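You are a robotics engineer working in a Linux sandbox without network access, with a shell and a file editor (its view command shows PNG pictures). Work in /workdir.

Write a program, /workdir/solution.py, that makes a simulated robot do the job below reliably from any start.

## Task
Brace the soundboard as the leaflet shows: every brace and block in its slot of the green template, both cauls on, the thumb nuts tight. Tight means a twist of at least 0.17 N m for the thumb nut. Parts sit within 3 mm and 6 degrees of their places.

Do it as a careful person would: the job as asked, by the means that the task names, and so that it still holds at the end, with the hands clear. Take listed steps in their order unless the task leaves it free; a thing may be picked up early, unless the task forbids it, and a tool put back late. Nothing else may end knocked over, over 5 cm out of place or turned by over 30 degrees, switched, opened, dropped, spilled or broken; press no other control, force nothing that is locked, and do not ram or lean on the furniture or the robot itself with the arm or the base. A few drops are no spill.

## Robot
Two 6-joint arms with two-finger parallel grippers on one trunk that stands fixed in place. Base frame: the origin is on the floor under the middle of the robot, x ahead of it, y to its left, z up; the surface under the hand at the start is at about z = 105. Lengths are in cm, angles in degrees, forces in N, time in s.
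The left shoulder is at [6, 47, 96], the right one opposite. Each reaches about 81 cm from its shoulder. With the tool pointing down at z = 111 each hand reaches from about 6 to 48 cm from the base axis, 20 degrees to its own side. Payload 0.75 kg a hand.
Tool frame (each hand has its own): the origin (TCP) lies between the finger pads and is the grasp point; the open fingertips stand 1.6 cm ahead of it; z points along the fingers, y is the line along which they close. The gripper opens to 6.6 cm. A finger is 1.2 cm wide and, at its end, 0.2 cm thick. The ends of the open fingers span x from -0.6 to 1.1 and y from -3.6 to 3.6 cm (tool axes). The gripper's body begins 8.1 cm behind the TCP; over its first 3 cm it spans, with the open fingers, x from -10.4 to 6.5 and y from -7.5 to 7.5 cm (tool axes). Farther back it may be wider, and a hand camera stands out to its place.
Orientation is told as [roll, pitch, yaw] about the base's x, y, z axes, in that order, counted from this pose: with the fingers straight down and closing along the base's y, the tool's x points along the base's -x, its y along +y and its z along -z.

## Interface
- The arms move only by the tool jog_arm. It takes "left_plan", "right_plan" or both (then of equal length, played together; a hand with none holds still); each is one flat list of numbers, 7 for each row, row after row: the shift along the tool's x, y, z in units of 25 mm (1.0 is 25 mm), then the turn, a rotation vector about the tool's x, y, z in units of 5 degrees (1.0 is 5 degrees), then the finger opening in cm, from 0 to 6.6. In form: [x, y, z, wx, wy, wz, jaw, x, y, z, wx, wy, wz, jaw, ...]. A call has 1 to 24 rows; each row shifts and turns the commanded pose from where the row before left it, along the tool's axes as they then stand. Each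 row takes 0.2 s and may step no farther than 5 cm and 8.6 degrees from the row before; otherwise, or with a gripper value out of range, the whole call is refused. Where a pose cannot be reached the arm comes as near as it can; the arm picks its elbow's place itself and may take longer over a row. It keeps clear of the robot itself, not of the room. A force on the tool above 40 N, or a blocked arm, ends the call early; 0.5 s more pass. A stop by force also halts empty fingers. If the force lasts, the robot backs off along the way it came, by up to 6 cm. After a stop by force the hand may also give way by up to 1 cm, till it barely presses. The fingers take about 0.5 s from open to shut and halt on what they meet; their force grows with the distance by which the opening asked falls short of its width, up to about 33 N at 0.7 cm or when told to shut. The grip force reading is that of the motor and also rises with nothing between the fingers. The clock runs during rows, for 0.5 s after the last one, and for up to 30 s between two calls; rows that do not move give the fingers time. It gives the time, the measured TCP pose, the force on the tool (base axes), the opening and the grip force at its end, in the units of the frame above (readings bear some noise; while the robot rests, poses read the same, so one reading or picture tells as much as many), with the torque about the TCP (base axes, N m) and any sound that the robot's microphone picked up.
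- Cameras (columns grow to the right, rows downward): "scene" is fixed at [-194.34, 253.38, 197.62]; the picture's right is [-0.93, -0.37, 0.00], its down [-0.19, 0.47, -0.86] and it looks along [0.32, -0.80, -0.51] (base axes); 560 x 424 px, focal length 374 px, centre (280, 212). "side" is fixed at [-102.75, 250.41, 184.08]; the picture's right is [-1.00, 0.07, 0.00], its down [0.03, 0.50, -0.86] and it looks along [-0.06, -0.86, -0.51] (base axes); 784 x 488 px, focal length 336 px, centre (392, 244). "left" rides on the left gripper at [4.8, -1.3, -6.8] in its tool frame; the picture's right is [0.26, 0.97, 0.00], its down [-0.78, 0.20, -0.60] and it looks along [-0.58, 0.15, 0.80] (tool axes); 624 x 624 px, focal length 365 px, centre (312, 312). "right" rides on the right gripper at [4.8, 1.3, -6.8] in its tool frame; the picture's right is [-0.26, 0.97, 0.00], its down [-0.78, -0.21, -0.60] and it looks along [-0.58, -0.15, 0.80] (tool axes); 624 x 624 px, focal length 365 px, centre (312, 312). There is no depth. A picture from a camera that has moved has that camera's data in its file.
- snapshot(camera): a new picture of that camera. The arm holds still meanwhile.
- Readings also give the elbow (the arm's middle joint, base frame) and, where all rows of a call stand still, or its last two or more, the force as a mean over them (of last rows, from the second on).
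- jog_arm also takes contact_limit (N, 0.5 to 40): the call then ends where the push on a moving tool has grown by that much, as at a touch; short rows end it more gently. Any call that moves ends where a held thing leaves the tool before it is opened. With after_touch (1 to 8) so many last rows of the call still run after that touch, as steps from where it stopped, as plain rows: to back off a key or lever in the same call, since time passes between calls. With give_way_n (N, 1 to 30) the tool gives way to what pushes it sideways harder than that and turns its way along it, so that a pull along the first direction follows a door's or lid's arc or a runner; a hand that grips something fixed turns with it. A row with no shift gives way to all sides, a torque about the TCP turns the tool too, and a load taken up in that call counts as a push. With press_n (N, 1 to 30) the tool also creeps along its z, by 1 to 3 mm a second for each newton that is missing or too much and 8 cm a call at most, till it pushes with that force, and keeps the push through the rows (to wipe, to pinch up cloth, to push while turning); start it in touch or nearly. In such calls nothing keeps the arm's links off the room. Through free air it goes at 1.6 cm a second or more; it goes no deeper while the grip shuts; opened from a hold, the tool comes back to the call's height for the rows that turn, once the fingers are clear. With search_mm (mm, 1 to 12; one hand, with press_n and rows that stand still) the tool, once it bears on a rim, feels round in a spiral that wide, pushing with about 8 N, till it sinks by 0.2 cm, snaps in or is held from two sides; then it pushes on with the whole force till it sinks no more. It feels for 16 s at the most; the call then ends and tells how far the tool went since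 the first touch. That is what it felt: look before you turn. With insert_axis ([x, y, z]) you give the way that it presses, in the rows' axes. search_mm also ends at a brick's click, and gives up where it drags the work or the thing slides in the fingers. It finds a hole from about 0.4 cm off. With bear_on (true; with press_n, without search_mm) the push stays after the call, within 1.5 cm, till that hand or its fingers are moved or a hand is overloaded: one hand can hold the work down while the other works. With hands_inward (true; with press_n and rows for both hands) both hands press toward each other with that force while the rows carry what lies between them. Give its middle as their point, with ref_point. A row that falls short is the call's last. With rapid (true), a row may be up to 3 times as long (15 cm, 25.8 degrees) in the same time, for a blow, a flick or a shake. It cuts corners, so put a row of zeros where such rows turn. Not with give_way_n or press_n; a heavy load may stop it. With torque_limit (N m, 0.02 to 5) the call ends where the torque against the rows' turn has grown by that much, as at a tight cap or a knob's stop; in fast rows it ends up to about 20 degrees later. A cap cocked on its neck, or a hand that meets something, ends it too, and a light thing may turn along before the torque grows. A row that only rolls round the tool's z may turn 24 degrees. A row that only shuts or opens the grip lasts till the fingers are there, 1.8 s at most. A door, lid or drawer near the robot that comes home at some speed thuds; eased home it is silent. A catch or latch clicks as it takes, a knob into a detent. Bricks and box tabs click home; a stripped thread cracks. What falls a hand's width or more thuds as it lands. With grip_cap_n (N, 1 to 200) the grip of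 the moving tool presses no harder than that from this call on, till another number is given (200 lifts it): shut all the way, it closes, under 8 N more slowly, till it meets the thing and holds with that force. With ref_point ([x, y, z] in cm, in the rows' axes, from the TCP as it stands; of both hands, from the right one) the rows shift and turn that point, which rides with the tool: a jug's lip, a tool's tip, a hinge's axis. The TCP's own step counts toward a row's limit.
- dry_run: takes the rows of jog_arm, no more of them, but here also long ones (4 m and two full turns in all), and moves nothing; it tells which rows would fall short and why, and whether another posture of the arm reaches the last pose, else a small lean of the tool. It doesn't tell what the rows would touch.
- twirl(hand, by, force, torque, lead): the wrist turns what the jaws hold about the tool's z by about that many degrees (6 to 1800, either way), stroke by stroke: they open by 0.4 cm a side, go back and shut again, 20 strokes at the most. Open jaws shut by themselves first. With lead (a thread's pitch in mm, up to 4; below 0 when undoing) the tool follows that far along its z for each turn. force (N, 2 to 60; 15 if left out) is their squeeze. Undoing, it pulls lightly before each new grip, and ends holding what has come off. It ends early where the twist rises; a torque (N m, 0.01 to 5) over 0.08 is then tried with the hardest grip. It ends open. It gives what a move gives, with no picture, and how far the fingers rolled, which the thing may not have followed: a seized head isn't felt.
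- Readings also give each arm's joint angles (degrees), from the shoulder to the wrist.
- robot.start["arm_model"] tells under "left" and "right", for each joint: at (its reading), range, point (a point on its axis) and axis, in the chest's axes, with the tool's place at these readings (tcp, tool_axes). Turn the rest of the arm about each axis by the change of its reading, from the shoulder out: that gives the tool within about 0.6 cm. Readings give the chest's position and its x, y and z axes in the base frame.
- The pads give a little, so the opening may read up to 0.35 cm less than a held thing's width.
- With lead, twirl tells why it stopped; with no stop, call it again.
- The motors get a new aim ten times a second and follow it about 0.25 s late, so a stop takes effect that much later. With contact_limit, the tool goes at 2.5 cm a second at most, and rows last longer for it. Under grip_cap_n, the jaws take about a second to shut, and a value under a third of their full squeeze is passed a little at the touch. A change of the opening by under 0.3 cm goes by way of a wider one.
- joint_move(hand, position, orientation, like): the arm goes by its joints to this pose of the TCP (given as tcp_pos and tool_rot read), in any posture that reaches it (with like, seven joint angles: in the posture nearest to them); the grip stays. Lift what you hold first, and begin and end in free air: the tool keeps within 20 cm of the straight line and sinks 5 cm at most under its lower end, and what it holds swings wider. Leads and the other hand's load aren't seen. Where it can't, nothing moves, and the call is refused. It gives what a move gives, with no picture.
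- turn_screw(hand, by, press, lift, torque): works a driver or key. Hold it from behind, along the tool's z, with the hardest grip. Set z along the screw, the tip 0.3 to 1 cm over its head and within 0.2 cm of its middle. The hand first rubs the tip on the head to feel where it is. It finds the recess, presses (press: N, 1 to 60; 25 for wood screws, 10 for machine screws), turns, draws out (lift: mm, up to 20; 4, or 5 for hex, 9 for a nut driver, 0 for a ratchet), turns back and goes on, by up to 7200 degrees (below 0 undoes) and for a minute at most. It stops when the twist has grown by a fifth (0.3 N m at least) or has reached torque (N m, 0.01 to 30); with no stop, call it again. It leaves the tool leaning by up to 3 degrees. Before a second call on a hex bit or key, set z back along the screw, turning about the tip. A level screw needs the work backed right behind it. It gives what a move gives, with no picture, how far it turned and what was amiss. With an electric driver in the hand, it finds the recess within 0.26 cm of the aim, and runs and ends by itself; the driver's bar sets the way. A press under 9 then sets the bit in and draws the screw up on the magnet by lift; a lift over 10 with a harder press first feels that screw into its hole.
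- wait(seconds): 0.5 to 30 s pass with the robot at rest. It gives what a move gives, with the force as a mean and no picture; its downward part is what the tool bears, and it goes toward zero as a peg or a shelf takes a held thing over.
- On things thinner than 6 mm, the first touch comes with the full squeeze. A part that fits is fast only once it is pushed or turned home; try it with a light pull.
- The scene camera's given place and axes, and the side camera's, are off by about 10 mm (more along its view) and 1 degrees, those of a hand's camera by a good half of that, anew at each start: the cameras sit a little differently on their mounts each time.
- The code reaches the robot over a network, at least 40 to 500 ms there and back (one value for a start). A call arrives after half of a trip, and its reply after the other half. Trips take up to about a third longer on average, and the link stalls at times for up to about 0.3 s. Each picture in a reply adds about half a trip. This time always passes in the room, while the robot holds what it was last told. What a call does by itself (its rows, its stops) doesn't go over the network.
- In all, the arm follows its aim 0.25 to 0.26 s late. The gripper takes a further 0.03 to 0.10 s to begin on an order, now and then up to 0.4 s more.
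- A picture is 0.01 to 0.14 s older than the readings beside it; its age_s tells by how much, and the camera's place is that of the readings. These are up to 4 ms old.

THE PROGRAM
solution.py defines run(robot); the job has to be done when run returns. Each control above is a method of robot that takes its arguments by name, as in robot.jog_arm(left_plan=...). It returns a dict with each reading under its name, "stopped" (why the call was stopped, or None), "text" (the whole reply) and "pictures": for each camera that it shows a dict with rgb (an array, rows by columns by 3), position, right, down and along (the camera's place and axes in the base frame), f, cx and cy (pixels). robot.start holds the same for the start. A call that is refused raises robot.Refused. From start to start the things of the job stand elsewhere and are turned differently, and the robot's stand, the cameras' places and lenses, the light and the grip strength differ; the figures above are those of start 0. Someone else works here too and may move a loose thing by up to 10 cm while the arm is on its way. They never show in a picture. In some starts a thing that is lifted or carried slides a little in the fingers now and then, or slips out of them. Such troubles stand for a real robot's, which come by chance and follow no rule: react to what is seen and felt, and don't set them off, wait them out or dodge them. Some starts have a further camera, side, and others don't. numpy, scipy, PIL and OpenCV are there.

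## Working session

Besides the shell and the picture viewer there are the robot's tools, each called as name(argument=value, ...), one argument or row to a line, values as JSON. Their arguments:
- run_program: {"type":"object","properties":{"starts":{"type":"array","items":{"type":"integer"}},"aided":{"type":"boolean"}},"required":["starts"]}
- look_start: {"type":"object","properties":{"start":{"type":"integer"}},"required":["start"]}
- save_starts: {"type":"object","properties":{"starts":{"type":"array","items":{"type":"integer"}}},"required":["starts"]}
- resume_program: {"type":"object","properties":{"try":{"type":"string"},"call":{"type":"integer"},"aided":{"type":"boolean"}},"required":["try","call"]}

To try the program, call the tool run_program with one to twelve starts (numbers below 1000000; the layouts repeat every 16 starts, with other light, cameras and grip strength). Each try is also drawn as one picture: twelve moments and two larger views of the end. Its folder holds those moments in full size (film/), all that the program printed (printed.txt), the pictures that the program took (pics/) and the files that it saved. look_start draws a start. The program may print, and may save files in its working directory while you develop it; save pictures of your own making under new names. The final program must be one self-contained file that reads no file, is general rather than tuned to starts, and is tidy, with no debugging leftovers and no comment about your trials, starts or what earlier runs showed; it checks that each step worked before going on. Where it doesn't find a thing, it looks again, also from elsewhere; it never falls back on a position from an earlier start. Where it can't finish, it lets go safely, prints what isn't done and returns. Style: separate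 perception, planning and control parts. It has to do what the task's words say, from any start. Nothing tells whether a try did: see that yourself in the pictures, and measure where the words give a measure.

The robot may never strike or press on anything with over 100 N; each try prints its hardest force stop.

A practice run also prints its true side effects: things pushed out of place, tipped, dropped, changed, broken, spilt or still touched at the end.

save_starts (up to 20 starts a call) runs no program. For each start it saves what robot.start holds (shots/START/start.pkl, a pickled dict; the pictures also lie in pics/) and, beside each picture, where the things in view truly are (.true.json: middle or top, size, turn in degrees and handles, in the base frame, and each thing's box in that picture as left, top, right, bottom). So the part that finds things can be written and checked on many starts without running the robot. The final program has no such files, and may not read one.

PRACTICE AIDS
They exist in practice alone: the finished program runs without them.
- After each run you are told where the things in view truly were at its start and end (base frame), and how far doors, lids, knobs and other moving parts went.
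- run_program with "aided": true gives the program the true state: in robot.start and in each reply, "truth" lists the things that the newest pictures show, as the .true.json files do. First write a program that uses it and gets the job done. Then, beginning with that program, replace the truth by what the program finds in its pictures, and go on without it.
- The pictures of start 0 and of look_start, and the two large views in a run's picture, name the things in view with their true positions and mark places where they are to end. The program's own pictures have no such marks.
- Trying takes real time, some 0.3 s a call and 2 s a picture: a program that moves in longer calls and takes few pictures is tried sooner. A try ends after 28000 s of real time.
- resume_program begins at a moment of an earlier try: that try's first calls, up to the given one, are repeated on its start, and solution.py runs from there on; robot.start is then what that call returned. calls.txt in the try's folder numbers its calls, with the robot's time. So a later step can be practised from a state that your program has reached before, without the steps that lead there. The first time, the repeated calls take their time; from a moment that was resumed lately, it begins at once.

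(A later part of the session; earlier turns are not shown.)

```bash
cd /workdir && sed -n 20,62p src/b_vision.py; cat src/c_parts.py
```

```text
    def locate(self, camera, mount):
        self.camera, self.tool = camera, camera @ inverse(mount)
        self.fingers = [s.moved(self.tool) for shape in (FINGER_WEDGE, FINGER_ROOT) for s in finger_solids(self.gap, shape)]
        if self.near_finger is None:
            r, g, b = self.channels(1.0)
            black = (np.maximum(np.maximum(r, g), b) < 100) & (r < 1.25 * b + 8) & (g < 1.25 * r + 6)
            black = cv2.morphologyEx((black & self.finger_mask(0.4)).astype(np.uint8), cv2.MORPH_OPEN, np.ones((5, 5)))
            self.near_finger = cv2.dilate(black | self.finger_mask(-0.1, True), np.ones((9, 9)))

    def project(self, points, camera=None):
        camera = self.camera if camera is None else camera
        local = (points - camera[:3, 3]) @ camera[:3, :3]
        return self.centre + self.focal * local[..., :2] / np.maximum(local[..., 2:], 0.05)

    def rays(self, pixels, camera=None):
        camera = self.camera if camera is None else camera
        flat = (np.asarray(pixels) - self.centre) / self.focal
        return np.concatenate([flat, np.ones_like(flat[..., :1])], axis=-1) @ camera[:3, :3].T

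    def on_plane(self, pixels, height, camera=None):
        camera = self.camera if camera is None else camera
        rays = self.rays(pixels, camera)
        return camera[:3, 3] + rays * (height - camera[2, 3]) / np.minimum(rays[..., 2:], -0.02)

    def in_frame(self, pixels, border=3):
        return ((pixels > border) & (pixels < self.size - border)).all(axis=-1)

    def sees(self, points, solids=(), margin=0.12):
        """Which points are in the picture and hidden neither by the fingers nor by the solids."""
        pixels = self.project(points)
        seen = self.in_frame(pixels) & (sample(self.near_finger, pixels) == 0)
        for solid in solids:
            seen[seen] = ~solid.hides(self.camera[:3, 3], points[seen], margin)
        return seen

    def finger_mask(self, margin=0.15, tips_only=False, cell=4):
        columns, rows = np.meshgrid(*(np.arange(cell / 2, n, cell) for n in self.size))
        far = self.camera[:3, 3] + 15 * self.rays(np.c_[columns.ravel(), rows.ravel()])
        solids = self.fingers[:2] if tips_only else self.fingers
        hidden = np.any([s.hides(self.camera[:3, 3], far, margin) for s in solids], axis=0)
        return cv2.resize(hidden.reshape(rows.shape).astype(np.uint8), tuple(self.size), interpolation=cv2.INTER_NEAREST) > 0

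    def channels(self, blur=0.0):


# --- The parts ---------------------------------------------------------------------------------

FLAT = (0, 1, 5)
CAUL_HOLE_RADIUS, NUT_HOLE_RADIUS = 0.4, 0.32
NOTCH_HALF = 0.48
BEVEL = 0.1     # by so much the wooden parts' top edges show lower than their tops


@dataclass(eq=False)
class Part:
    kind: Kind
    pose: np.ndarray
    distance: float = np.inf        # from how far its pose was measured
    notch_votes: float = 0.0        # above zero where the notch is seen on the side that the pose says
    slot: int = None                # the number of the place that it has been put in
    tight: bool = False

    @property
    def placed(self):
        return self.slot is not None

    @property
    def on_bench(self):
        return self.pose[2, 3] < BOARD_Z - 0.5

    @property
    def solid(self):
        return self.kind.solid.moved(self.pose)

    @property
    def centre(self):
        return carry(self.pose, (0, 0, self.kind.size[2] / 2))


def part_lines(kind):
    """A part's edges: both ends, the normals of the faces that meet there, and the rise of the face above a foot edge."""
    length, width, height = kind.size
    lines = []

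    def circle(x, radius, z):
        spokes = np.array([(np.cos(a), np.sin(a), 0) for a in np.linspace(0, 2 * np.pi, 33 if radius > 1 else 17)])
        for a, b in zip(spokes, spokes[1:]):
            face = UP if z == height else unit(a + b)
            lines.append(((x, 0, z) + radius * a, (x, 0, z) + radius * b, face, face, height - z))

    if kind.family == "nut":
        circle(0, 1.16, height)
        circle(0, 1.22, 0.55)
        circle(0, NUT_HOLE_RADIUS, height)
        return [np.array(x, float) for x in zip(*lines)]
    profile = np.array(kind.profile) - (0, BEVEL)
    for s in (1, -1):
        y, side, end = s * width / 2, (0, s, 0), (s, 0, 0)
        for (x0, z0), (x1, z1) in zip(profile, profile[1:]):
            lines.append(((x0, y, z0), (x1, y, z1), unit(np.array([z0 - z1, 0, x1 - x0])), side, 0))
        x, z = s * length / 2, profile[0, 1]
        lines.append(((x, -width / 2, z), (x, width / 2, z), UP, end, 0))
        lines.append(((-length / 2, y, 0), (length / 2, y, 0), side, side, z))
        lines.append(((x, -width / 2, 0), (x, width / 2, 0), end, end, z))
        if kind.family == "block":
            lines += [((x, t * width / 2, 0), (x, t * width / 2, z), end, (0, t, 0), 0) for t in (1, -1)]
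        if kind.family == "caul":
            circle(s * STUDS[1][0], CAUL_HOLE_RADIUS, height)
    return [np.array(x, float) for x in zip(*lines)]


PART_LINES = {kind: part_lines(kind) for kind in KINDS}


def part_edges(view, kind, at, solids=(), reach=2.0, sunk=False):
    """Points (in the part's frame) on the edges that the view shows, their normals in the picture, and their lines."""
    a, b, first, second, rise = PART_LINES[kind]
    sight = unit(carry(inverse(at), view.camera[:3, 3]) - (a + b) / 2)
    facing = np.maximum((sight * first).sum(axis=1), (sight * second).sum(axis=1)) > 0.05
    size = np.linalg.norm(b - a, axis=1)
    counts = np.where(size < 0.6, 1, np.maximum(size / 0.25, 5).astype(int)) * facing
    line = np.repeat(np.arange(len(a)), counts)
    share = np.concatenate([0.06 + 0.88 * (np.arange(n) + 0.5) / max(n, 1) for n in counts])
    points = a[line] + share[:, None] * (b - a)[line]
    world = carry(at, points)
    pixels = view.project(world)
    along = view.project(carry(at, points + 0.01 * (b - a)[line])) - pixels
    normals = unit(np.c_[-along[:, 1], along[:, 0]])
    face = np.abs(((view.project(world + rise[line, None] * at[:3, 2]) - pixels) * normals).sum(axis=1))
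    use = ((rise[line] == 0) | (face > 2 * reach + 2)) & (np.linalg.norm(along, axis=1) > 0.004)
    if sunk:
        use &= points[:, 2] > TEMPLATE_Z - FLOOR_Z + 0.1
    if kind.notch:
        use &= np.abs(np.abs(points[:, 0]) - kind.notch) > NOTCH_HALF + 0.2
    use[use] = view.sees(world[use], solids)
    return points[use], normals[use], line[use]


@dataclass
class Fit:
    """A part's pose as fitted to pictures, its standard errors (own axes) and the share of its edges that were found."""
    pose: np.ndarray
    errors: np.ndarray
    agreement: float


def stepped(at, freedoms, values):
    step = np.zeros(np.shape(values)[:-1] + (6,))
    step[..., list(freedoms)] = values
    return nudged(at, step)


def fit_part(kind, guess, views, solids=(), freedoms=FLAT, spread=(0.5, 0.5, 0.5, 5, 5, 5), reaches=(4, 2.5, 2), sunk=False):
    """Moves a part that is already within a few pixels onto the edges in the pictures."""
    prior = prior_of(np.array(spread)[list(freedoms)])
    values = np.zeros(len(freedoms))
    for reach in reaches:
        now = stepped(guess, freedoms, values)
        matches, tried = [], 0
        for view in views:
            points, normals, _ = part_edges(view, kind, now, solids, reach, sunk)
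            if len(points):
                found, strength = find_steps(view.colours, view.project(carry(now, points)), normals, reach)
                matches.append((view, *(x[strength > 5] for x in (points, normals, found))))
                tried += len(points)
        if sum(len(m[1]) for m in matches) < 8:
            return None

        def misfit(x):
            at = stepped(guess, freedoms, x)
            return np.concatenate([((v.project(carry(at, p)) - f) * n).sum(axis=1) for v, p, n, f in matches])

        values, information, left = robust_fit(misfit, values, max(0.6, reach / 4), prior, 3)
    errors = np.zeros(6)
    errors[list(freedoms)] = np.sqrt(np.diag(np.linalg.inv(information / 4 + prior)))
    return Fit(stepped(guess, freedoms, values), errors, (np.abs(left) < 1.2).sum() / tried)


def search_part(kind, guess, view, freedoms, extents, solids=(), sunk=False):
    """The pose, within so much of the guess, whose edges the picture shows most clearly."""
    grid = np.array(list(itertools.product(np.linspace(-1, 1, 9), repeat=len(freedoms))))
    for shrink, blur in ((1.0, 2.5), (0.3, 1.2)):
        points, normals, _ = part_edges(view, kind, guess, solids, 2.0, sunk)
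        if len(points) < 8:
            break
        poses = stepped(guess, freedoms, grid * extents * shrink)
        columns, rows = np.moveaxis(np.clip(view.project(carry_all(poses, points)), 0, view.size - 1).astype(int), -1, 0)
        down, right = np.gradient(cv2.GaussianBlur(view.colours, (0, 0), blur), axis=(0, 1))
        strength = blur * np.linalg.norm(right[rows, columns] * normals[:, :1] + down[rows, columns] * normals[:, 1:], axis=-1)
        score = np.tanh(strength * (view.near_finger[rows, columns] == 0) / 14).mean(axis=1)
        guess = poses[(score * (1 - 0.03 * shrink * (grid ** 2).sum(axis=1))).argmax()]
    return guess


def notch_vote(view, kind, at, solids=()):
    """How much more clearly the notch shows on the side that the pose says than on the other."""
    eye = carry(inverse(at), view.camera[:3, 3])
    contrast = []
    for x in (kind.notch, -kind.notch):
        along = x + np.arange(-2.0, 2.01, 0.1)
        if kind is LOWER_CROSS:
            points = np.c_[along, np.zeros(len(along)), np.full(len(along), kind.size[2])]
        else:
            points = np.c_[along, np.full(len(along), np.sign(eye[1]) * kind.size[1] / 2), np.full(len(along), 0.45)]
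            sight = eye - points[len(points) // 2]
            if abs(sight[1]) * view.focal / (sight @ sight) < 1.5:
                return 0.0
        if not view.sees(carry(at, points), solids).all():
            return 0.0
        colours = np.log(sample(view.colours, view.project(carry(at, points))) + 10)
        inner = np.abs(along - x) < 0.75
        spread = np.linalg.norm(colours - np.median(colours[~inner], axis=0), axis=1)
        contrast.append(np.percentile(spread[inner], 75) - np.percentile(spread[~inner], 60))
    return float(np.clip((contrast[0] - contrast[1]) / 0.2, -1, 1))


def tints(view):
    """Red and blue against green, and the brightness, as logarithms."""
    r, g, b = (np.log(c + 4) for c in view.channels(0.8))
    return np.dstack([r - g, b - g, g])


def bench_samples(view):
    """The tints of pixels that may be the bench."""
    t = tints(view)[::6, ::6].reshape(-1, 3)
    return t[(t[:, 0] > 0.05) & (t[:, 1] < -0.28) & (t[:, 2] > 3.8)]


def bench_tint(samples):
    """The commonest of the tints."""
    centre = np.median(samples, axis=0)
    for width in (0.15, 0.08, 0.05):
        centre = np.median(samples[np.abs(samples[:, 1] - centre[1]) < width], axis=0)
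    return centre


class Colouring:
    """A picture sorted by colour, measured against the bench's."""

    def __init__(self, view, bench, solids):
        red, blue, light = np.moveaxis(tints(view) - bench, 2, 0)
        self.view, self.blue, self.light = view, blue, light
        self.hidden = view.finger_mask(0.2)
        for solid in solids:
            self.hidden |= view.silhouette(solid)
        self.bare = (np.abs(blue) < 0.09) & (np.abs(red) < 0.12) & (light > -0.9) & ~self.hidden
        level = np.median(light[self.bare]) if self.bare.any() else 0.0
        self.light -= level
        on_bench = np.zeros(red.shape, np.uint8)
        area = cv2.morphologyEx(self.bare.astype(np.uint8), cv2.MORPH_OPEN, np.ones((7, 7)))
        if area.any():
            cv2.fillConvexPoly(on_bench, cv2.convexHull(cv2.findNonZero(area)), 1)
        wood = ((blue > 0.1) | (self.light < -0.85)) & (red > np.where(self.light > 0.2, -0.45, -0.25))
        self.covered = self.hidden.copy()
        self.hidden |= cv2.erode(on_bench, np.ones((7, 7))) == 0
        self.red = cv2.morphologyEx((wood & (red > 0.045) & (self.light > -1.0) | (red > 0.13)).astype(np.uint8),
                                    cv2.MORPH_OPEN, np.ones((5, 5))) > 0
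        rest = ((wood | (blue < -0.12)) & ~(cv2.dilate(self.red.astype(np.uint8), np.ones((5, 5))) > 0)).astype(np.uint8)
        inland = cv2.erode(on_bench, np.ones((41, 41))) > 0
        broad = cv2.morphologyEx(cv2.morphologyEx(rest, cv2.MORPH_CLOSE, np.ones((3, 3))) & ~self.hidden, cv2.MORPH_OPEN, np.ones((9, 9)))
        self.rest = np.where(inland, rest, broad) > 0

    def blobs(self):
        """Each patch that may be a part, whether it has the blocks' red, and whether all of its length shows."""
        for mask, red in ((self.red, True), (self.rest, False)):
            cover = (self.covered | (self.red & (not red))).astype(np.uint8)
            cover = cv2.dilate(cover, np.ones((9, 9)), borderValue=1)
            mask = cv2.morphologyEx((mask & ~self.hidden).astype(np.uint8), cv2.MORPH_OPEN, np.ones((3, 3)))
            count, labels, stats, _ = cv2.connectedComponentsWithStats(cv2.morphologyEx(mask, cv2.MORPH_CLOSE, np.ones((3, 3))))
            for n in range(1, count):
                if 60 < stats[n, cv2.CC_STAT_AREA] < 90000:
                    pixels = np.argwhere(labels == n)
                    spread = pixels - pixels.mean(axis=0)
                    along = spread @ np.linalg.eigh(spread.T @ spread)[1][:, 1]
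                    cut = cover[tuple(pixels.T)] > 0
                    at_end = (along < along.min() + 5) | (along > along.max() - 5) | red
                    yield labels == n, red, (cut & at_end).sum() < 3 + 0.02 * len(pixels) * red and cut.mean() < 0.3


def blob_guesses(colouring, blob, red, floor):
    """The kinds and poses that a patch's size and colour allow."""
    view = colouring.view
    pixels = cv2.findNonZero(blob.astype(np.uint8))[:, 0] + 0.5

    def footprint(height):
        (x, y), (a, b), yaw = cv2.minAreaRect(view.on_plane(pixels, floor + height)[:, :2].astype(np.float32))
        return x, y, max(a, b), min(a, b), yaw + (90 if b > a else 0)

    if red:
        x, y, length, _, _ = footprint(3.0)
        if 3.5 < length < 22:
            return [(kind, flat_pose(x, y, floor, yaw)) for kind in (NECK_BLOCK, TAIL_BLOCK) for yaw in range(0, 180, 30)]
        return []
    x, y, length, width, yaw = footprint(0.7)
    bright = np.percentile(colouring.light[blob], 85) > 0.12
    brassy = (colouring.blue[blob] < -0.12).mean()
    kinds = [k for k in KINDS if k.family == ("brace" if bright else "caul") and -1.2 < length - k.size[0] < 2.5 and brassy < 0.2]
    if 2 < width and length < 6 and (bright or brassy > 0.2):
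        kinds.append(NUT)
    return [(kind, flat_pose(x, y, floor, yaw)) for kind in kinds]


def fit_blob(colouring, blob, kind, guess):
    """Lays a part's outline on a patch's. Gives the pose and the share of their areas that they have in common."""
    view = colouring.view
    image = cv2.GaussianBlur(blob.astype(np.float32) * 100, (0, 0), 1.2)
    scale = view.focal / np.linalg.norm(guess[:3, 3] - view.camera[:3, 3])
    values = np.zeros(3)
    for reach in (1.2, 0.8, 0.5, 0.3) if kind.family == "block" else (0.7, 0.35):
        now = stepped(guess, FLAT, values)
        points, normals = outline_points(view, kind.solid.moved(now).corners, 4)
        pixels = view.project(points)
        found, strength = find_steps(image, pixels, normals, max(2.0, reach * scale))
        use = (strength > 8) & (sample(colouring.hidden.view(np.uint8), found + 3 * normals) == 0)
        if use.sum() < 6:
            return guess, 0.0
        points, normals, found = carry(inverse(now), points[use]), normals[use], found[use]
        values = robust_fit(lambda x: ((view.project(carry(stepped(guess, FLAT, x), points)) - found) * normals).sum(axis=1),
                            values, max(1.0, reach * scale / 2), prior_of(2, 2, 40), 2)[0]
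    at = stepped(guess, FLAT, values)
    shown = view.silhouette(kind.solid.moved(at)) & ~colouring.hidden
    return at, (shown & blob).sum() / (shown | blob).sum()


def spot_parts(colouring, floor=TABLE_Z):
    """The loose parts that a picture shows from end to end."""
    view, parts = colouring.view, []
    for blob, red, whole in colouring.blobs():
        guesses = blob_guesses(colouring, blob, red, floor) if whole else []
        tries = [(*fit_blob(colouring, blob, kind, guess), kind) for kind, guess in guesses]
        at, overlap, kind = max(tries, key=lambda t: t[1], default=(None, 0, None))
        if overlap > 0.68:
            fit = fit_part(kind, at, [view])
            if fit and fit.agreement > 0.58:
                vote = notch_vote(view, kind, fit.pose) if kind.notch else 0.0
                parts.append(Part(kind, fit.pose, np.linalg.norm(at[:3, 3] - view.camera[:3, 3]), vote))
    return parts
```

```bash
cd /workdir && cat src/d_scene.py src/f_control.py
```

```text
# --- What is where ---------------------------------------------------------------------------------

HALF_TURN = flat_pose(0, 0, 0, 180)
LEAFLET_X = 17.8
TEMPLATE_RIM = np.c_[template_outline()[0], np.zeros(len(template_outline()[0]))]
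STRAY_RING = cylinder(11, 0, 1, facets=12).corners[::2]
GRID, GRID_ORIGIN, GRID_SHAPE = 0.2, np.array([0.0, -90.0]), (600, 900)


def grid_cells(points):
    """Row and column of points in the maps of the bench."""
    cells = ((points[..., :2] - GRID_ORIGIN) / GRID).astype(int)
    return np.clip(cells[..., 0], 0, GRID_SHAPE[0] - 1), np.clip(cells[..., 1], 0, GRID_SHAPE[1] - 1)


def paint(grid, points, value):
    """Sets the cells within the hull of the points."""
    corners = np.round(((points[:, 1::-1] - GRID_ORIGIN[::-1]) / GRID - 0.5) * 8).astype(np.int32)
    cv2.fillConvexPoly(grid, cv2.convexHull(corners), float(value), shift=3)


def grown(grid, margin):
    return cv2.dilate(grid, cv2.getStructuringElement(cv2.MORPH_ELLIPSE, (2 * round(margin / GRID) + 1,) * 2))


class Scene:
    """All that the pictures have shown so far."""

    def __init__(self):
        self.calibration = Calibration()
        self.home, self.at_home = None, True
        self.counts = dict.fromkeys(itertools.product(SIDES, ("board", "fingers")), 0)
        self.parts = []
        self.tint_samples = {side: np.zeros((0, 3)) for side in SIDES}
        self.bare = np.zeros(GRID_SHAPE, np.uint8)

    @property
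    def board(self):
        return self.calibration.board()

    def locate(self, view):
        view.locate(self.calibration.camera(view.side, view.joints), self.calibration.mount(view.side))

    def solids(self, without=None):
        return [p.solid for p in self.parts if p is not without]

    def studs(self):
        return [s.moved(self.board) for s in STUD_SOLIDS]

    def learn_fingers(self, view):
        sighting = sight_fingers(view, self.calibration.mount(view.side), not self.counts[view.side, "fingers"])
        if sighting:
            self.counts[view.side, "fingers"] += 1
            self.calibration.add(sighting)
            self.locate(view)
        return bool(sighting)

    def learn_board(self, view, solids=()):
        """Uses the template's edges, where the picture shows them, to refine the calibration."""
        calibration = self.calibration
        if self.home is None:
            guess = spot_board(view)
            if guess is None:
                return False
            calibration.board_guess = guess
        prior = calibration.camera_prior(view.side, view.joints)
        rough = np.sqrt(np.diag(np.linalg.inv(prior))).max() > 0.5
        filled = [p.slot for p in self.parts if p.slot is not None]
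        sighting = sight_board(view, self.board, self.solids() + list(solids), filled, prior, rough)
        say('  board', sighting and f6(difference(inverse(self.board) @ view.camera, sighting.camera)), 'rough' * int(rough))
        if sighting:
            self.counts[view.side, "board"] += 1
            before = self.board
            calibration.add(sighting)
            self.board_moved(before)
            self.locate(view)
        return bool(sighting)

    def board_moved(self, before):
        """Takes along what lies on the board."""
        self.home = self.board if self.home is None or self.at_home else self.home
        for part in self.parts:
            if part.pose[2, 3] > BOARD_Z - 0.5:
                part.pose = self.board @ inverse(before) @ part.pose

    def loosen_board(self, shift, angle, guess=None):
        before, self.at_home = self.board, False
        self.calibration.loosen_board(shift, angle, guess)
        self.board_moved(before)

    def learn_tint(self, view):
        self.tint_samples[view.side] = np.vstack([self.tint_samples[view.side], bench_samples(view)[::3]])

    def colouring(self, view):
        return Colouring(view, bench_tint(self.tint_samples[view.side]), [BOARD_SOLID.moved(self.board)])

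    def learn_parts(self, view):
        """Notes the loose parts in a picture, and forgets those that are gone. Gives the ones seen."""
        colouring = self.colouring(view)
        self.mark_bare(view, colouring.bare)
        for part in [p for p in self.parts if p.on_bench]:
            area = view.silhouette(part.solid) & ~colouring.hidden
            if view.sees(part.solid.corners).mean() > 0.4 and area.sum() > 60 and colouring.bare[area].mean() > 0.8:
                self.parts.remove(part)
        return [self.merge(found) for found in spot_parts(colouring) if found.distance < 62]

    def track(self, view, part):
        """Refines the pose of a part that is known to a few millimetres. Tells whether the picture shows it there."""
        kind, others = part.kind, self.solids(part)
        span = min(6.0, np.degrees(0.8 / kind.size[0]))
        freedoms = FLAT[:2] if kind is NUT else FLAT
        found = search_part(kind, part.pose, view, freedoms, (0.4, 0.4, span)[:len(freedoms)], others)
        fit = fit_part(kind, found, [view], others, freedoms, (0.15, 0.3, 0, 0, 0, span))
        say('  track', fit and (f6(difference(part.pose, fit.pose)[[0, 1, 5]]), f6(fit.errors[[0, 1, 5]]), '%.2f' % fit.agreement))
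        if not fit or fit.agreement < 0.45:
            return False
        step = difference(part.pose, fit.pose)
        step[0] /= 1 + (fit.errors[0] / 0.05) ** 2
        part.pose = nudged(part.pose, step)
        return True

    def misfit_in_place(self, views, part):
        """How far from home the pictures show a placed part's worst end; infinite where they don't show it well."""
        kind, length, sunk = part.kind, part.kind.size[0], part.slot < len(SLOTS)
        others = self.solids(part) + self.studs() * (kind is not NUT)
        swing, play = np.degrees(1 / length), 0.04 if kind.family != "caul" else 0.08
        found = search_part(kind, part.pose, views[0], (0, 2, 4), (0.2, 0.5, 0.4 * swing), others, sunk)
        fit = fit_part(kind, found, views, others, range(6), (0.15, play, 0.3, 0.7, 0.6 * swing, 2 * play * swing), sunk=sunk)
        if not fit:
            return np.inf
        step = np.abs(difference(part.pose, fit.pose))
        rise, doubt = (x[2] + x[4] / swing / 2 for x in (step, fit.errors))
        say('  inplace', len(views), f6(difference(part.pose, fit.pose)), 'rise %.2f doubt %.2f a %.2f' % (rise, doubt, fit.agreement))
        return max(rise, step[:2].max() - 0.15) if fit.agreement > 0.55 and doubt < 0.3 else np.inf

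    def merge(self, found):
        for part in [p for p in self.parts if p.on_bench]:
            if np.linalg.norm(part.centre - found.centre) > 1.4:
                continue
            same = part.kind is found.kind
            if same:
                if part.pose[:3, 0] @ found.pose[:3, 0] < 0:
                    found.pose, found.notch_votes = found.pose @ HALF_TURN, -found.notch_votes
                part.notch_votes += found.notch_votes
            if found.distance < max(part.distance, 30):
                part.kind, part.pose, part.distance = found.kind, found.pose, found.distance
                part.notch_votes = part.notch_votes if same else found.notch_votes
            return part
        self.parts = [p for p in self.parts if p.solid.clearance(carry(found.pose, PART_SKIN[found.kind])).min() > -0.2] + [found]
        return found

    def mark_bare(self, view, bare):
        rows, columns = np.mgrid[2:GRID_SHAPE[0]:5, 2:GRID_SHAPE[1]:5]
        ground = np.dstack([GRID_ORIGIN[0] + GRID * (rows + 0.5), GRID_ORIGIN[1] + GRID * (columns + 0.5), rows * 0 + TABLE_Z])
        pixels = view.project(ground)
        seen = view.in_frame(pixels) & (np.linalg.norm(ground - view.camera[:3, 3], axis=2) < 65)
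        seen &= sample(cv2.erode(bare.astype(np.uint8), np.ones((5, 5))), pixels) > 0
        self.bare |= cv2.resize(seen.astype(np.uint8), GRID_SHAPE[::-1], interpolation=cv2.INTER_NEAREST)

    def bench_limits(self):
        """The least and greatest x and y of the bench, in the frame that the board had at first."""
        cells = np.argwhere(cv2.erode(self.bare, np.ones((11, 11)))[::5, ::5])
        if len(cells) < 500:
            return np.array([-20.0, -60.0]), np.array([36.0, 60.0])
        points = carry(inverse(self.home), np.c_[GRID_ORIGIN + 5 * GRID * cells, np.zeros(len(cells))])[:, :2]
        return np.percentile(points, 0.2, axis=0) - 1, np.percentile(points, 99.8, axis=0) + 1

    def unexplained(self):
        """Patches of the bench that no picture has shown as bare and that no known thing covers, the largest first."""
        low, high = self.bench_limits()
        unknown = np.zeros(GRID_SHAPE, np.float32)
        paint(unknown, carry(self.home, box((low[0] + 2, high[0] - 3), (low[1] + 2, high[1] - 2), (0, 1)).corners), 1)
        unknown = (unknown > 0) & (self.bare == 0) & (self.relief().wide < TABLE_Z + 0.1)
        unknown = cv2.morphologyEx(unknown.astype(np.uint8), cv2.MORPH_OPEN, np.ones((5, 5)))
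        count, labels = cv2.connectedComponents(unknown)
        patches = sorted((np.argwhere(labels == n) for n in range(1, count)), key=len, reverse=True)
        return [np.c_[GRID_ORIGIN + GRID * cells, np.full(len(cells), TABLE_Z)] for cells in patches]

    def missing(self):
        """The kinds of which fewer are known than the job needs."""
        return [kind for kind in KINDS if sum(p.kind is kind for p in self.parts) < kind.count]

    def surplus(self):
        """The loose parts of kinds of which too many are known, those seen least well first."""
        parts = [p for p in self.parts if p.on_bench and sum(q.kind is p.kind for q in self.parts) > p.kind.count]
        return sorted(parts, key=lambda p: -p.distance)

    def relief(self, without=None):
        """The height of everything on and round the bench."""
        low, high = self.bench_limits()
        fixed = [(box((-60, 60), (low[1] - 40, low[1] - 1), (0, 1)).corners, 106),
                 (box((-60, 60), (high[1] + 12, high[1] + 40), (0, 1)).corners, 106),
                 (box((high[0] + 1, 70), (-99, 99), (0, 1)).corners, 200)]
        fixed += [(box((LEAFLET_X + 0.3 * (z - TABLE_Z), 38), (-22, 21), (0, 1)).corners, z + 1) for z in range(80, 107)]
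        tops = [(carry(self.home, corners), z) for corners, z in fixed]
        tops += [(carry(self.board, BOARD_SOLID.corners), BOARD_Z), (carry(self.board, TEMPLATE_RIM), TEMPLATE_Z)]
        tops += [(s.corners, s.corners[:, 2].max()) for s in self.solids(without) + self.studs()]
        heights, strays = np.full((2, *GRID_SHAPE), TABLE_Z, np.float32)
        for corners, z in sorted(tops, key=lambda top: top[1]):
            paint(heights, corners, z)
        for part in sorted((p for p in self.parts if p is not without and p.on_bench), key=lambda p: p.kind.size[2]):
            paint(strays, (part.solid.corners[:, None] + STRAY_RING).reshape(-1, 3), part.solid.corners[:, 2].max())
        return Relief(heights, strays)


class Relief:
    """A height map, widened by three margins and also by how far loose things may have been moved."""

    def __init__(self, heights, strays):
        self.close, self.snug, self.wide = (grown(heights, margin) for margin in (0.2, 0.6, 1.2))
        self.roomy = np.maximum(self.wide, strays)

    def headroom(self, points, level):
        """The least height of a set of points (..., n, 3) above one of the maps."""
        return (points[..., 2] - level[grid_cells(points)]).min(axis=-1)


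# ======================================================================================
# Control: moving an arm whose joints sag and stick
# ======================================================================================

STIFFNESS = np.radians([43.0, 265, 227, 10.4, 37, 10.4])     # of the joints, in N m for a degree


class Setback(Exception):
    """A step didn't work; the caller looks again and retries."""


class Lost(Setback):
    """A part isn't where it was thought to be."""

    def __init__(self, part):
        super().__init__(f"the {part.kind.name} isn't where it was")
        self.part = part


def read_pose(position, angles):
    roll, pitch, yaw = angles
    return pose(position, rot(2, yaw) @ rot(1, pitch) @ rot(0, roll) @ TOOL_DOWN)


def pose_angles(t):
    return Rotation.from_matrix(t[:3, :3] @ TOOL_DOWN).as_euler("xyz", degrees=True).tolist()


def refined_joints(side, joints, tool):
    """The coarse joint readings, corrected to give the finely read pose."""
    weight = np.array([1 / 0.01] * 3 + [1 / 0.06] * 3)
    slope = jacobian(side, joints) * weight[:, None]
    miss = difference(forward(side, joints), tool) * weight
    return joints + np.linalg.solve(slope.T @ slope + np.eye(6) / 0.3 ** 2, slope.T @ miss)


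class Arm:
    """One arm, moved through true tool poses.

    A joint rests behind its command by an amount that depends on the way it last turned; each command is led by that.
    """

    def __init__(self, robot, side, calibration):
        self.robot, self.side, self.calibration = robot, side, calibration
        self.read(robot.start)
        self.command = forward(side, self.joints)
        self.command_known = False
        self.aim = self.joints
        self.rising = np.zeros(6, bool)
        self.trim = np.zeros(6)
        self.jaw = 6.6
        self.stopped = None

    def read(self, reply):
        def value(name):
            return np.array(reply[f"{self.side}_{name}"])

        self.joints = refined_joints(self.side, np.delete(value("joint angles"), 2), read_pose(value("tcp_pos"), value("tool_rot")))
        self.gap, self.force, self.torque = float(value("finger_gap")), value("force"), value("wrist_torque")
        self.stopped = reply.get("stopped")

    @property
    def tool(self):
        return self.calibration.tool(self.side, self.joints)

    def lag(self, joints):
        """By how much each joint comes to rest above its command."""
        _, wrist, tool = arm_chain(self.side, joints)
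        outward = (wrist - shoulder(self.side)) * (1, 1, 0)
        reach, overhang = np.linalg.norm(outward), unit(outward) @ tool[:3, 2]
        rising = np.array([-0.17, 0.3, 0.02 + 0.5 * overhang, -0.13, -0.22, -0.17])
        falling = np.array([0.1, 0.3 + 0.034 * reach, 0.82 + 0.75 * overhang, 0.17, 0.12, 0.13])
        return np.where(self.rising, rising, falling) + self.trim

    def strain(self, joints, force):
        """How far the joints' commands must lie beyond their places for the fingertips to push with this force."""
        force = force @ self.calibration.tool(self.side, joints)[:3, :3]
        work = np.r_[force, np.radians(np.cross((PAD_X, 0, TIP_Z), force))] @ jacobian(self.side, joints)
        return np.degrees(work / 100) / STIFFNESS

    def follow(self, tools, jaw=None, in_touch=False, pushes=None, **options):
        """Moves through the poses, one to a row, pushing with a force for each. Tells whether it got to the end."""
        self.jaw = self.jaw if jaw is None else jaw
        self.aim = self.aim if in_touch else self.joints
        commands = []
        for n, joints in enumerate(self.calibration.joints_for(self.side, np.array(tools))[0]):
            if pushes is not None:
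                joints = joints + self.strain(joints, pushes[n])
            change = joints - self.aim
            self.rising = np.where(np.abs(change) > 0.01, change > 0, self.rising)
            self.aim = joints
            commands.append(forward(self.side, np.clip(joints - self.lag(joints), JOINT_LOW + 1, JOINT_HIGH - (1, 0.3, 1, 1, 2, 1))))
        return self.send(commands, **options)

    def send(self, commands, **options):
        """Plays the commanded poses, in as many calls as it takes."""
        commands = list(commands)
        while commands:
            rows = []
            while commands and len(rows) < 24:
                steps = straight(self.command, commands[0], 4.9, 25.0 if options.get("rapid") else 8.5)
                step = difference(self.command, steps[0])
                rows.append([*(step[:3] / 2.5), *(step[3:] / 5), self.jaw])
                self.command = steps[0]
                commands = commands[len(steps) == 1:]
            reply = self.robot.jog_arm(**{f"{self.side}_plan": np.ravel(rows).tolist()}, **options)
            self.read(reply)
            if self.stopped or "out of reach" in reply["text"] or "press_n" in options:
                self.aim, self.command, self.command_known = self.joints, forward(self.side, self.joints), False
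            if self.stopped:
                return False
        return True

    def set_jaw(self, jaw, **options):
        self.jaw = jaw
        return self.send([self.command], **options)

    def anchor(self):
        """Makes the commanded pose known again. The hand has to be in free air."""
        astray = np.abs(self.joints - self.lag(self.joints) - backward(self.side, self.command)[0]) > (1, 2.2, 1.8, 1, 1, 1)
        if astray.any() or not self.command_known:
            command = forward(self.side, self.joints - self.lag(self.joints))
            self.read(self.robot.joint_move(hand=self.side, position=command[:3, 3].tolist(), orientation=pose_angles(command),
                                            like=np.insert(self.joints, 2, 0).tolist()))
            self.command, self.command_known = command, True

    def relax(self):
        """Takes the push out of the command, so that the hand stays put when it lets go."""
        leads = []
        for rising in (True, False):
            self.rising = np.full(6, rising)
            leads.append(self.lag(self.joints))
        self.aim = self.joints
        return self.send([forward(self.side, self.joints - np.mean(leads, axis=0))])

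    def learn_lag(self, share):
        self.trim += share * np.clip(self.joints - self.aim, -0.5, 0.5)

    def settle(self, tool, within=0.15, tries=3):
        """Corrects the pose, in free air, till the TCP is that near."""
        for _ in range(tries):
            miss = difference(self.tool, tool)
            if np.linalg.norm(miss[:3]) < within and np.linalg.norm(miss[3:]) < 4 * within:
                break
            self.learn_lag(0.7)
            self.follow([tool])

    def snapshot(self):
        picture = self.robot.snapshot(camera=self.side)["pictures"][self.side]
        axes = Rotation.from_matrix(np.array([picture["right"], picture["down"], picture["along"]]).T).as_matrix()
        tool = pose(np.array(picture["position"]), axes) @ inverse(camera_mount(self.side))
        self.joints = refined_joints(self.side, self.joints, tool)
        return View(self.side, picture, self.joints, self.gap)
```

```bash
cd /workdir && cat src/e_planning.py
```

```text
# ======================================================================================
# Planning: grasps, viewpoints and routes
# ======================================================================================

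HAND_SOLIDS = [box((-3.3, 3.6), (-7.5, 7.5), (-13, -8.1)), box((3.0, 6.5), (-3.3, 3.3), (-10.5, -6.6)),
               box((-10.4, -3), (-4, 4), (-14, -8.1)), box((-4, 4), (-4, 4), (-24, -13))]
LEAST_SPARE, WORKING_SPARE, STROKE_SPARE = 0.8, 1.1, 1.6
CARRY_COST = 3.0
ARM_STIFFNESS = 7.0     # upward, in N for a cm
MARGIN_LOW, MARGIN_HIGH = np.array([5, 5, 3, 5, 5, 10]), np.array([5, 0.5, 5, 5, 4, 10])
WEDGE_SKIN = np.vstack([skin(FINGER_WEDGE, 0.45), skin(FINGER_ROOT, 1.5)])
BODY_SKIN = np.vstack([skin(s, 1.8) for s in HAND_SOLIDS])


def finger_skin(gap):
    return np.vstack([(WEDGE_SKIN + (0, gap / 2, 0)) * (1, s, 1) for s in (1, -1)])


def in_range(joints):
    return ((joints > JOINT_LOW + MARGIN_LOW) & (joints < JOINT_HIGH - MARGIN_HIGH)).all(axis=-1)


def spare_reach(calibration, side, tools):
    """How much farther the wrist could reach at these poses; below zero where they are out of range."""
    joints, spare = calibration.joints_for(side, tools)
    return np.where(in_range(joints), spare, -1.0)


def hand_is_clear(relief, tool, gaps, margin=0.1):
    """Whether the fingers, at each of these openings, and the hand's body touch nothing."""
    return (all(relief.headroom(carry(tool, finger_skin(gap)), relief.close) > margin for gap in gaps)
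            and relief.headroom(carry(tool, BODY_SKIN), relief.wide) > 0.3)


@dataclass(eq=False)
class Grasp:
    """The tool's pose in the part's frame before and after the fingers shut, and the part's width between them.

    The two differ where the hand comes in aslant, to reach farther, and the fingers roll the part square.
    """
    tool: np.ndarray
    held: np.ndarray
    width: float
    opening: float
    roll: float
    cost: float


def pinch(point, yaw, lean, roll=0.0):
    """The tool pose that puts the middle of the fingertips on a point."""
    tool = pose(rotation=rot(2, yaw) @ rot(0, roll)) @ tool_pose((0, 0, 0), 0, lean)
    return shifted(tool, np.asarray(point) - carry(tool, (PAD_X, 0, TIP_Z)))


def nut_pinch(yaw, lean):
    return pose(rotation=rot(2, yaw)) @ pinch((0, 0, 1.0), 0, lean) @ pose((0, 0, 0.5))


def grasps_of(kind):
    length, width, height = kind.size
    if kind is NUT:
        return [Grasp(nut_pinch(yaw, lean), nut_pinch(yaw, lean), width, width + 1.2, 0, (lean / 30) ** 2)
                for yaw in range(0, 360, 15) for lean in range(0, 61, 5)]
    rolls = {"brace": (0, -12, 12, -22, 22, -30, 30, -36, 36), "block": (0, -12, 12, -22, 22), "caul": (0,)}[kind.family]
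    if kind.family == "block":
        spots = [(0, foot, yaw) for foot in (2.6, 4.4) for yaw in (0, 90, 180, 270)]
        spots += [(u, 4.4, yaw) for u, yaw in ((-1.2, 0), (1.2, 180))]
    else:
        offsets = [u for u in np.arange(-9, 9.1, 1.5) if abs(u) <= 0.3 * length - 1 or not u]
        spots = [(u, 0.3 if kind is CAUL else 0.55, yaw) for u in offsets for yaw in (0, 180)
                 if not kind.notch or abs(u - kind.notch) > 1.9]
    grasps = []
    for (u, foot, yaw), lean, roll in itertools.product(spots, range(-25, 76, 5), rolls):
        if lean > 55 + 4 * foot or (roll and (lean < 0 or lean % 10 or np.hypot(lean, roll) > 56)):
            continue
        span = length if yaw % 180 else width
        point = (u, 0, foot + 0.49 * abs(np.sin(np.radians(lean))) + 0.004 * abs(roll))
        cost = ((lean / (30 if lean > 0 else 15)) ** 2 + (u / 4) ** 2 + 0.7 * bool(yaw % 180) + 0.1 * foot
                + (2 + (roll / 15) ** 2) * bool(roll))
        grasps.append(Grasp(pinch(point, yaw, lean, roll), pinch(point, yaw, lean), span, min(span + 1.2, 6.6), roll, cost))
    return grasps


GRASPS = {kind: grasps_of(kind) for kind in KINDS}
COLLAR_GRASPS = [Grasp(pinch((0, 0, 0.9), yaw, lean), None, 1.5, 3.2, 0, (lean / 30) ** 2)
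                 for yaw in range(-90, 91, 15) for lean in range(0, 46, 5)]


def goals_at(board, number):
    """The poses in which a part is right in this place."""
    kind, place = PLACES[number]
    return [board @ place @ flat_pose(0, 0, 0, yaw) for yaw in range(0, 360, 360 if kind.notch else 15 if kind is NUT else 180)]


def posture_costs(calibration, side, tools):
    """How awkward it is to work at these poses; infinite where they are out of reach."""
    joints, spare = calibration.joints_for(side, tools)
    costs = 2.0 / np.maximum(spare, 0.1) + (joints[..., 5] / 150) ** 4 + (joints[..., 3] / 70) ** 2
    return np.where((spare > WORKING_SPARE) & in_range(joints), costs, np.inf)


def places_on_bench(scene, relief, kind):
    """Free places on the bench where a part can be set down to be taken anew."""
    low, high = scene.bench_limits()
    places = np.array(list(itertools.product(np.arange(low[0] + 6, 16, 6), np.arange(low[1] + 8, high[1] - 6, 6), [TABLE_Z],
                                             range(0, 360 if kind.notch else 180, 30))))
    poses = scene.home @ pose(places[:, :3], rot(2, places[:, 3]))
    points = carry_all(poses, PART_SKIN[kind])
    free = (relief.wide[grid_cells(points)].max(axis=1) < TABLE_Z + 0.1) & (scene.bare[grid_cells(points)].mean(axis=1) > 0.8)
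    return poses[free & (carry_all(inverse(scene.home), points)[..., :2] > low + 3).all(axis=(1, 2))]


def places_on_template(scene, relief, kind):
    """Free places on the template, which both arms reach, where a part stands firmly."""
    places = np.array(list(itertools.product(np.arange(-12, 12.1, 1.5), np.arange(-18, 18.1, 1.5), [TEMPLATE_Z],
                                             range(0, 360 if kind.notch else 180, 15))))
    local = pose(places[:, :3], rot(2, places[:, 3]))
    length, width, _ = kind.size
    feet = np.array([[(x * length * along, y * (width / 2 + out), 0) for along in np.linspace(0.2, 0.45, 6) for out in (-0.15, 0.2)]
                     for x, y in itertools.product((1, -1), repeat=2)])
    green = on_green(carry_all(local[:, None], feet)).reshape(len(local), 4, 6, 2).all(axis=3)
    poses = scene.board @ local[(green.mean(axis=2) > 0.4).all(axis=1)]
    poses = poses[relief.snug[grid_cells(carry_all(poses, PART_SKIN[kind]))].max(axis=1, initial=0) < TEMPLATE_Z + 0.1]
    return poses[np.random.default_rng(0).permutation(len(poses))[:200]]


@dataclass
class Carry:
    """One arm takes a part with this grasp and sets it down at this pose."""
    side: str
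    grasp: Grasp
    goal: np.ndarray


def plan_carries(scene, part, goals, shunned=()):
    """The easiest series of up to three carries that brings a part to one of the goals, and its cost.

    The shunned grasps, pairs of side and grasp, are avoided for the first carry.
    """
    relief = scene.relief(part)
    direct = search_carries(scene, relief, part, goals, np.zeros((0, 4, 4)), shunned)
    if direct[1] < 2 * CARRY_COST + 2:
        return direct
    rests = np.concatenate([places_on_bench(scene, relief, part.kind), places_on_template(scene, relief, part.kind)])
    return min(direct, search_carries(scene, relief, part, goals, rests, shunned), key=lambda plan: plan[1])


def search_carries(scene, relief, part, goals, rests, shunned):
    grasps = GRASPS[part.kind]
    nodes = np.concatenate([[part.pose], goals, rests])
    first_rest = 1 + len(goals)
    square = np.flatnonzero([not g.roll for g in grasps])
    tools, helds, own = (np.array([getattr(g, name) for g in grasps]) for name in ("tool", "held", "cost"))
    shapes, shape_of = np.unique(helds.round(6), axis=0, return_inverse=True)
    put = np.array([posture_costs(scene.calibration, side, nodes[:, None] @ shapes)[:, shape_of.ravel()] for side in SIDES])
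    take = np.full_like(put, np.inf)
    take[:, first_rest:, square] = put[:, first_rest:, square]
    take[:, 0] = [posture_costs(scene.calibration, side, part.pose @ tools) for side in SIDES]
    take += own + CARRY_COST
    put[:, 0] = np.inf
    put[:, 1:first_rest] += np.where([bool(g.roll) for g in grasps], np.inf, 0)
    for side, grasp in shunned:
        take[SIDES.index(side), 0, grasps.index(grasp)] += 3
    checked = set()
    for _ in range(300):
        cost, path = cheapest_path(take, put, first_rest)
        if path is None:
            break
        blocked = False
        for s, g, start, end in path:
            for table, node, tool in ((take, start, grasps[g].tool), (put, end, grasps[g].held)):
                if (id(table), node, g) not in checked:
                    checked.add((id(table), node, g))
                    if not hand_is_clear(relief, nodes[node] @ tool, (grasps[g].width + 0.4, grasps[g].opening)):
                        table[:, node, g], blocked = np.inf, True
        if not blocked:
            return [Carry(SIDES[s], grasps[g], nodes[end]) for s, g, _, end in path], cost
    return None, np.inf


def cheapest_path(take, put, first_rest):
    """From node 0 to a goal, given the costs (side, node, grasp) of taking and putting. Steps are (side, grasp, from, to)."""
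    reached = np.r_[0.0, np.full(take.shape[1] - 1, np.inf)]
    layers, best = [], (np.inf, None)
    for _ in range(3):
        holding = take + reached[:, None]
        origin = holding.argmin(axis=1)
        total = put + holding.min(axis=1)[:, None]
        total = np.moveaxis(total, 1, 0).reshape(len(reached), -1)
        layers.append((origin, total.argmin(axis=1)))
        reached = total.min(axis=1)
        node = 1 + reached[1:first_rest].argmin()
        if reached[node] < best[0]:
            best = reached[node], []
            for origin, choice in layers[::-1]:
                s, g = divmod(choice[node], take.shape[2])
                best[1].insert(0, (s, g, origin[s, g], node))
                node = origin[s, g]
        if best[0] < (len(layers) + 1) * (CARRY_COST + 0.5):
            break
    return best


def touch_way(top, ledge):
    """Poses and pushes, in a place's frame, that set a part down on a ledge."""
    heights = np.r_[np.linspace(top, ledge - 0.1, 4), np.full(3, ledge - 0.1)]
    return pose(heights[:, None] * UP), np.array([0, 0, 0, 0, 1.5, 3.5, 3.5])[:, None] * -UP


def sway_way(ledge, along, across, twist, friction):
    """Poses and pushes that lower a part onto a ledge, swaying it along, across and round so that it finds its way in."""
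    swing = np.vstack([np.sin(2 * np.pi * np.arange(1, 21)[:, None] / (9, 4, 6.5)), np.zeros((3, 3))])
    depth = np.r_[np.linspace(-0.05, 0.4, 20), 0.55, 0.6, 0.6]
    if friction < 0:
        return pose(np.c_[swing[:, :2] * (along, across), ledge - depth], rot(2, twist * swing[:, 2])), swing * 0
    down = ARM_STIFFNESS * np.maximum(depth - 0.1, 0)
    poses = pose(np.c_[swing[:, :2] * (along, across), ledge - np.minimum(depth, 0.1)], rot(2, twist * swing[:, 2]))
    return poses, np.c_[friction * np.minimum(down, 2)[:, None] * swing[:, :2], -down]


def circling_way(height, down, sideways, twist):
    """Poses and pushes that press a part down while pushing it round in circles, which eases it past friction."""
    beat = 2 * np.pi * np.arange(1, 17) / 8
    size = np.r_[0.3, 0.7, np.ones(11), 0.6, 0, 0]
    poses = pose(UP * height, rot(2, twist * size * np.cos(beat)))
    return poses, np.c_[sideways * size * np.cos(beat), sideways * size * np.sin(beat), np.full(16, -down)]


def plan_stroke(calibration, relief, side, seat, shift):
    """The widest clockwise sweep by which a hand can turn a nut once its seat is shifted so: tool poses, 5 degrees apart."""
    outward = seat + shift - shoulder(side)
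    yaws = np.degrees(np.arctan2(outward[1], outward[0])) + np.arange(140, -141, -5)
    best = np.zeros((0, 4, 4))
    for lean in range(0, 56, 5):
        tools = shifted(nut_pinch(yaws, lean), seat)
        joints, spare = calibration.joints_for(side, shifted(tools, shift + 0.5 * UP))
        good = (spare > STROKE_SPARE) & in_range(joints) & (joints[:, 4] > 22)
        good[good] = [hand_is_clear(relief, tool, (2.5, 3.7), 0.05) for tool in tools[good]]
        edges = np.flatnonzero(np.diff(np.r_[0, good, 0]))
        for first, last in zip(edges[::2], edges[1::2]):
            if last - first > 1.1 * len(best):
                best = tools[first:last]
    return best


def plan_handle(scene, shift):
    """The arm, the handle (a caul or a bare stud's collar; board's frame) and the grasp that best slide the board so."""
    cauls = [p for p in scene.parts if p.placed and p.kind is CAUL]
    handles = [(PLACES[p.slot][1], p, [g for g in GRASPS[CAUL] if not g.roll]) for p in cauls]
    handles += [(flat_pose(x, y, BOARD_Z, 0), None, COLLAR_GRASPS) for x, y in STUDS if not cauls]
    options = []
    for (handle, part, grasps), side in itertools.product(handles, SIDES):
        relief, tools = scene.relief(part), scene.board @ handle @ np.array([g.tool for g in grasps])
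        lever = np.cross(tools[:, :3, 3] - scene.board[:3, 3], unit(shift))[:, 2]
        costs = sum(posture_costs(scene.calibration, side, shifted(tools, share * shift)) for share in (0, 1.05))
        costs += np.abs(lever) / 2 + [g.cost for g in grasps]
        if part is None:
            costs[np.abs(tools[:, :3, 1] @ unit(shift)) < 0.8] = np.inf
        clear = (n for n in np.argsort(costs)[:40]
                 if np.isfinite(costs[n]) and hand_is_clear(relief, tools[n], (grasps[n].width + 0.8, grasps[n].opening)))
        options += [(costs[n], side, handle, grasps[n]) for n in itertools.islice(clear, 1)]
    return min(options, key=lambda option: option[0])[1:] if options else None


def best_stroke(scene, nut, board):
    """The arm that turns a nut by the widest stroke, with the board at this pose, and that stroke."""
    seat = PLACES[nut][1][:3, 3]
    shift = board[:3, 3] - scene.board[:3, 3]
    relief = scene.relief(next((p for p in scene.parts if p.slot == nut), None))
    strokes = {side: plan_stroke(scene.calibration, relief, side, carry(scene.board, seat), shift) for side in SIDES}
    return max(strokes.items(), key=lambda item: len(item[1]))


def board_berths(scene):
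    """Poses to which the board can be slid sideways over free bench, the nearest first."""
    low, high = scene.bench_limits()
    loose = [carry(p.pose, PART_SKIN[p.kind]) for p in scene.parts if p.on_bench]
    berths = []
    for s in (1, -1):
        for distance in range(3, 46, 3):
            board = shifted(scene.board, s * distance * scene.home[:3, 1])
            sideways = carry(inverse(scene.home) @ board, BOARD_SOLID.corners)[:, 1]
            if (sideways.min() < low[1] + 3 or sideways.max() > high[1] - 1
                    or any(BOARD_SOLID.moved(board).clearance(points).min() < 2.5 for points in loose)):
                break
            berths.append((distance, board))
    return [board for _, board in sorted(berths, key=lambda berth: berth[0])]


def arm_solids(calibration, side, joints):
    """An arm's hand and links, coarsely."""
    tool = calibration.tool(side, joints)
    elbow, wrist, _ = arm_chain(side, joints)
    cube = box((-4.5, 4.5), (-4.5, 4.5), (-4.5, 4.5)).corners
    return ([s.moved(tool) for s in HAND_SOLIDS + [box((-2, 3.6), (-6, 6), (-8.1, 1.6))]]
            + [Solid(np.vstack([cube + a, cube + b])) for a, b in ((elbow, wrist), (shoulder(side), elbow))])


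def within_reach(calibration, side, tools):
    """The poses, each drawn in towards the shoulder and kept within the joints' ranges."""
    tools = np.array(tools)
    for _ in range(4):
        lack = np.maximum(LEAST_SPARE + 0.3 - calibration.joints_for(side, tools)[1], 0)
        inward = unit((shoulder(side) - tools[..., :3, 3] + HAND * tools[..., :3, 2]) * (1, 1, 0))
        tools = shifted(tools, inward * lack[..., None])
    return calibration.tool(side, np.clip(calibration.joints_for(side, tools)[0], JOINT_LOW + MARGIN_LOW + 0.1, JOINT_HIGH - MARGIN_HIGH - 0.1))


def straight(a, b, shift=3.0, angle=6.0):
    """Poses along the straight way from a to b, without a."""
    step = difference(a, b)
    count = int(max(1, np.ceil(np.linalg.norm(step[:3]) / shift), np.ceil(np.linalg.norm(step[3:]) / angle)))
    return blend(a, b, np.arange(1, count + 1) / count)


def plan_route(calibration, side, start, goal, points, relief, others):
    """Poses that take the tool up, across as low as is safe, and down to the goal; None if no way is clear.

    The points (tool axes) are those of the hand and of what it holds.
    """
    for lift in (0, 2, 4, 6, 9, 13, 18, 24):
        level = min(start[2, 3], goal[2, 3]) + lift
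        ends = [shifted(t, UP * max(0, level - t[2, 3])) for t in (start, goal)]
        ends = [e if e[2, 3] == t[2, 3] else within_reach(calibration, side, e) for e, t in zip(ends, (start, goal))]
        joints = [calibration.joints_for(side, t)[0] for t in ends]
        share = np.linspace(0, 1, 61)
        across = calibration.tool(side, joints[0] + share[:, None] * (joints[1] - joints[0]))
        floor = ends[0][2, 3] + share * (ends[1][2, 3] - ends[0][2, 3])
        across[1:-1] = within_reach(calibration, side, shifted(across, UP * (floor - across[:, 2, 3])[:, None]))[1:-1]
        swept = carry_all(across, points)
        if relief.headroom(swept, relief.roomy).min() < 1.2 or spare_reach(calibration, side, across[1:]).min() < 0:
            continue
        if any(solid.clearance(swept[::3, ::4]).min() < 2.0 for solid in others):
            continue
        steps = difference(across[:-1], across[1:])
        effort = np.maximum(np.linalg.norm(steps[:, :3], axis=1) / 3.6, np.linalg.norm(steps[:, 3:], axis=1) / 6.8)
        effort = np.concatenate([[0], np.cumsum(effort)])
        picks = np.searchsorted(effort, np.linspace(0, effort[-1] - 1e-9, int(effort[-1]) + 2)[1:])
        rise = list(straight(start, ends[0])) if ends[0][2, 3] > start[2, 3] else []
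        fall = list(straight(ends[1], goal)) if ends[1][2, 3] > goal[2, 3] else []
        return rise + list(across[np.unique(np.r_[picks, 60])]) + fall
    return None


def plan_looks(scene, side, points, near, distance, relief, others, slant=0.0, sides=()):
    """Tool poses from which the open hand's camera shows the points well, the best first.

    Wanted are a pose close to the given one, about that distance, a view about that far from the vertical,
    and, where directions are given, a view from well to one of those sides.
    """
    calibration = scene.calibration
    mount = calibration.mount(side)
    eye, middle = mount[:3, 3], points.mean(axis=0)
    heading = yaw_of(near @ pose(rotation=TOOL_DOWN))
    options = np.array(list(itertools.product(range(-90, 91, 15), range(-20, 41, 10), (8, 20, 32), (1, 1.3, 1.7, 2.2, 3))))
    yaw, lean, ahead, farther = options.T
    aim = unit(np.c_[-np.sin(np.radians(ahead)), -eye[1] / 12 + 0 * ahead, np.cos(np.radians(ahead))])
    tools = tool_pose(middle, heading + yaw, lean)
    tools = tools @ pose(-eye - aim * (distance * farther)[:, None])
    cameras = tools @ mount
    local = carry_all(inverse(cameras), points)
    seen = (np.abs(local[..., :2]) < 0.8 * local[..., 2:]).all(axis=-1)
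    in_tool = carry_all(inverse(tools), points)
    for finger in finger_solids(6.6) + finger_solids(6.6, FINGER_ROOT):
        seen &= ~finger.hides(eye, in_tool, 0.4)
    travel = difference(near, tools)
    steepness = np.degrees(np.arccos(unit(cameras[:, :3, 3] - middle)[:, 2]))
    costs = (12 * (1 - seen.mean(axis=1)) + 2 * np.log(farther) + ((steepness - slant) / 40) ** 2
             + np.linalg.norm(travel[:, :3], axis=1) / 40 + np.linalg.norm(travel[:, 3:], axis=1) / 60)
    if len(sides):
        costs += 10 * np.maximum(0.55 - (unit(cameras[:, :3, 3] - middle) @ np.transpose(sides)).max(axis=1), 0)
    costs[spare_reach(calibration, side, tools) < LEAST_SPARE + 0.3] = np.inf
    hand = np.vstack([BODY_SKIN, finger_skin(6.6)[::5]])
    blockers = [s for s in scene.solids() + others + [BOARD_SOLID.moved(scene.board)] if s.clearance(points).min() > 0.05]
    ranked = []
    for n in np.argsort(costs)[:120]:
        swept = carry(tools[n], hand)
        if np.isinf(costs[n]) or len(ranked) == 12:
            break
        if relief.headroom(swept, relief.wide) > 1.5 and all(s.clearance(swept).min() > 3 for s in others):
            hidden = np.any([s.hides(cameras[n, :3, 3], points) for s in blockers], axis=0).mean() if blockers else 0
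            ranked.append((costs[n] + 10 * hidden, n))
    return [tools[n] for _, n in sorted(ranked)]
```

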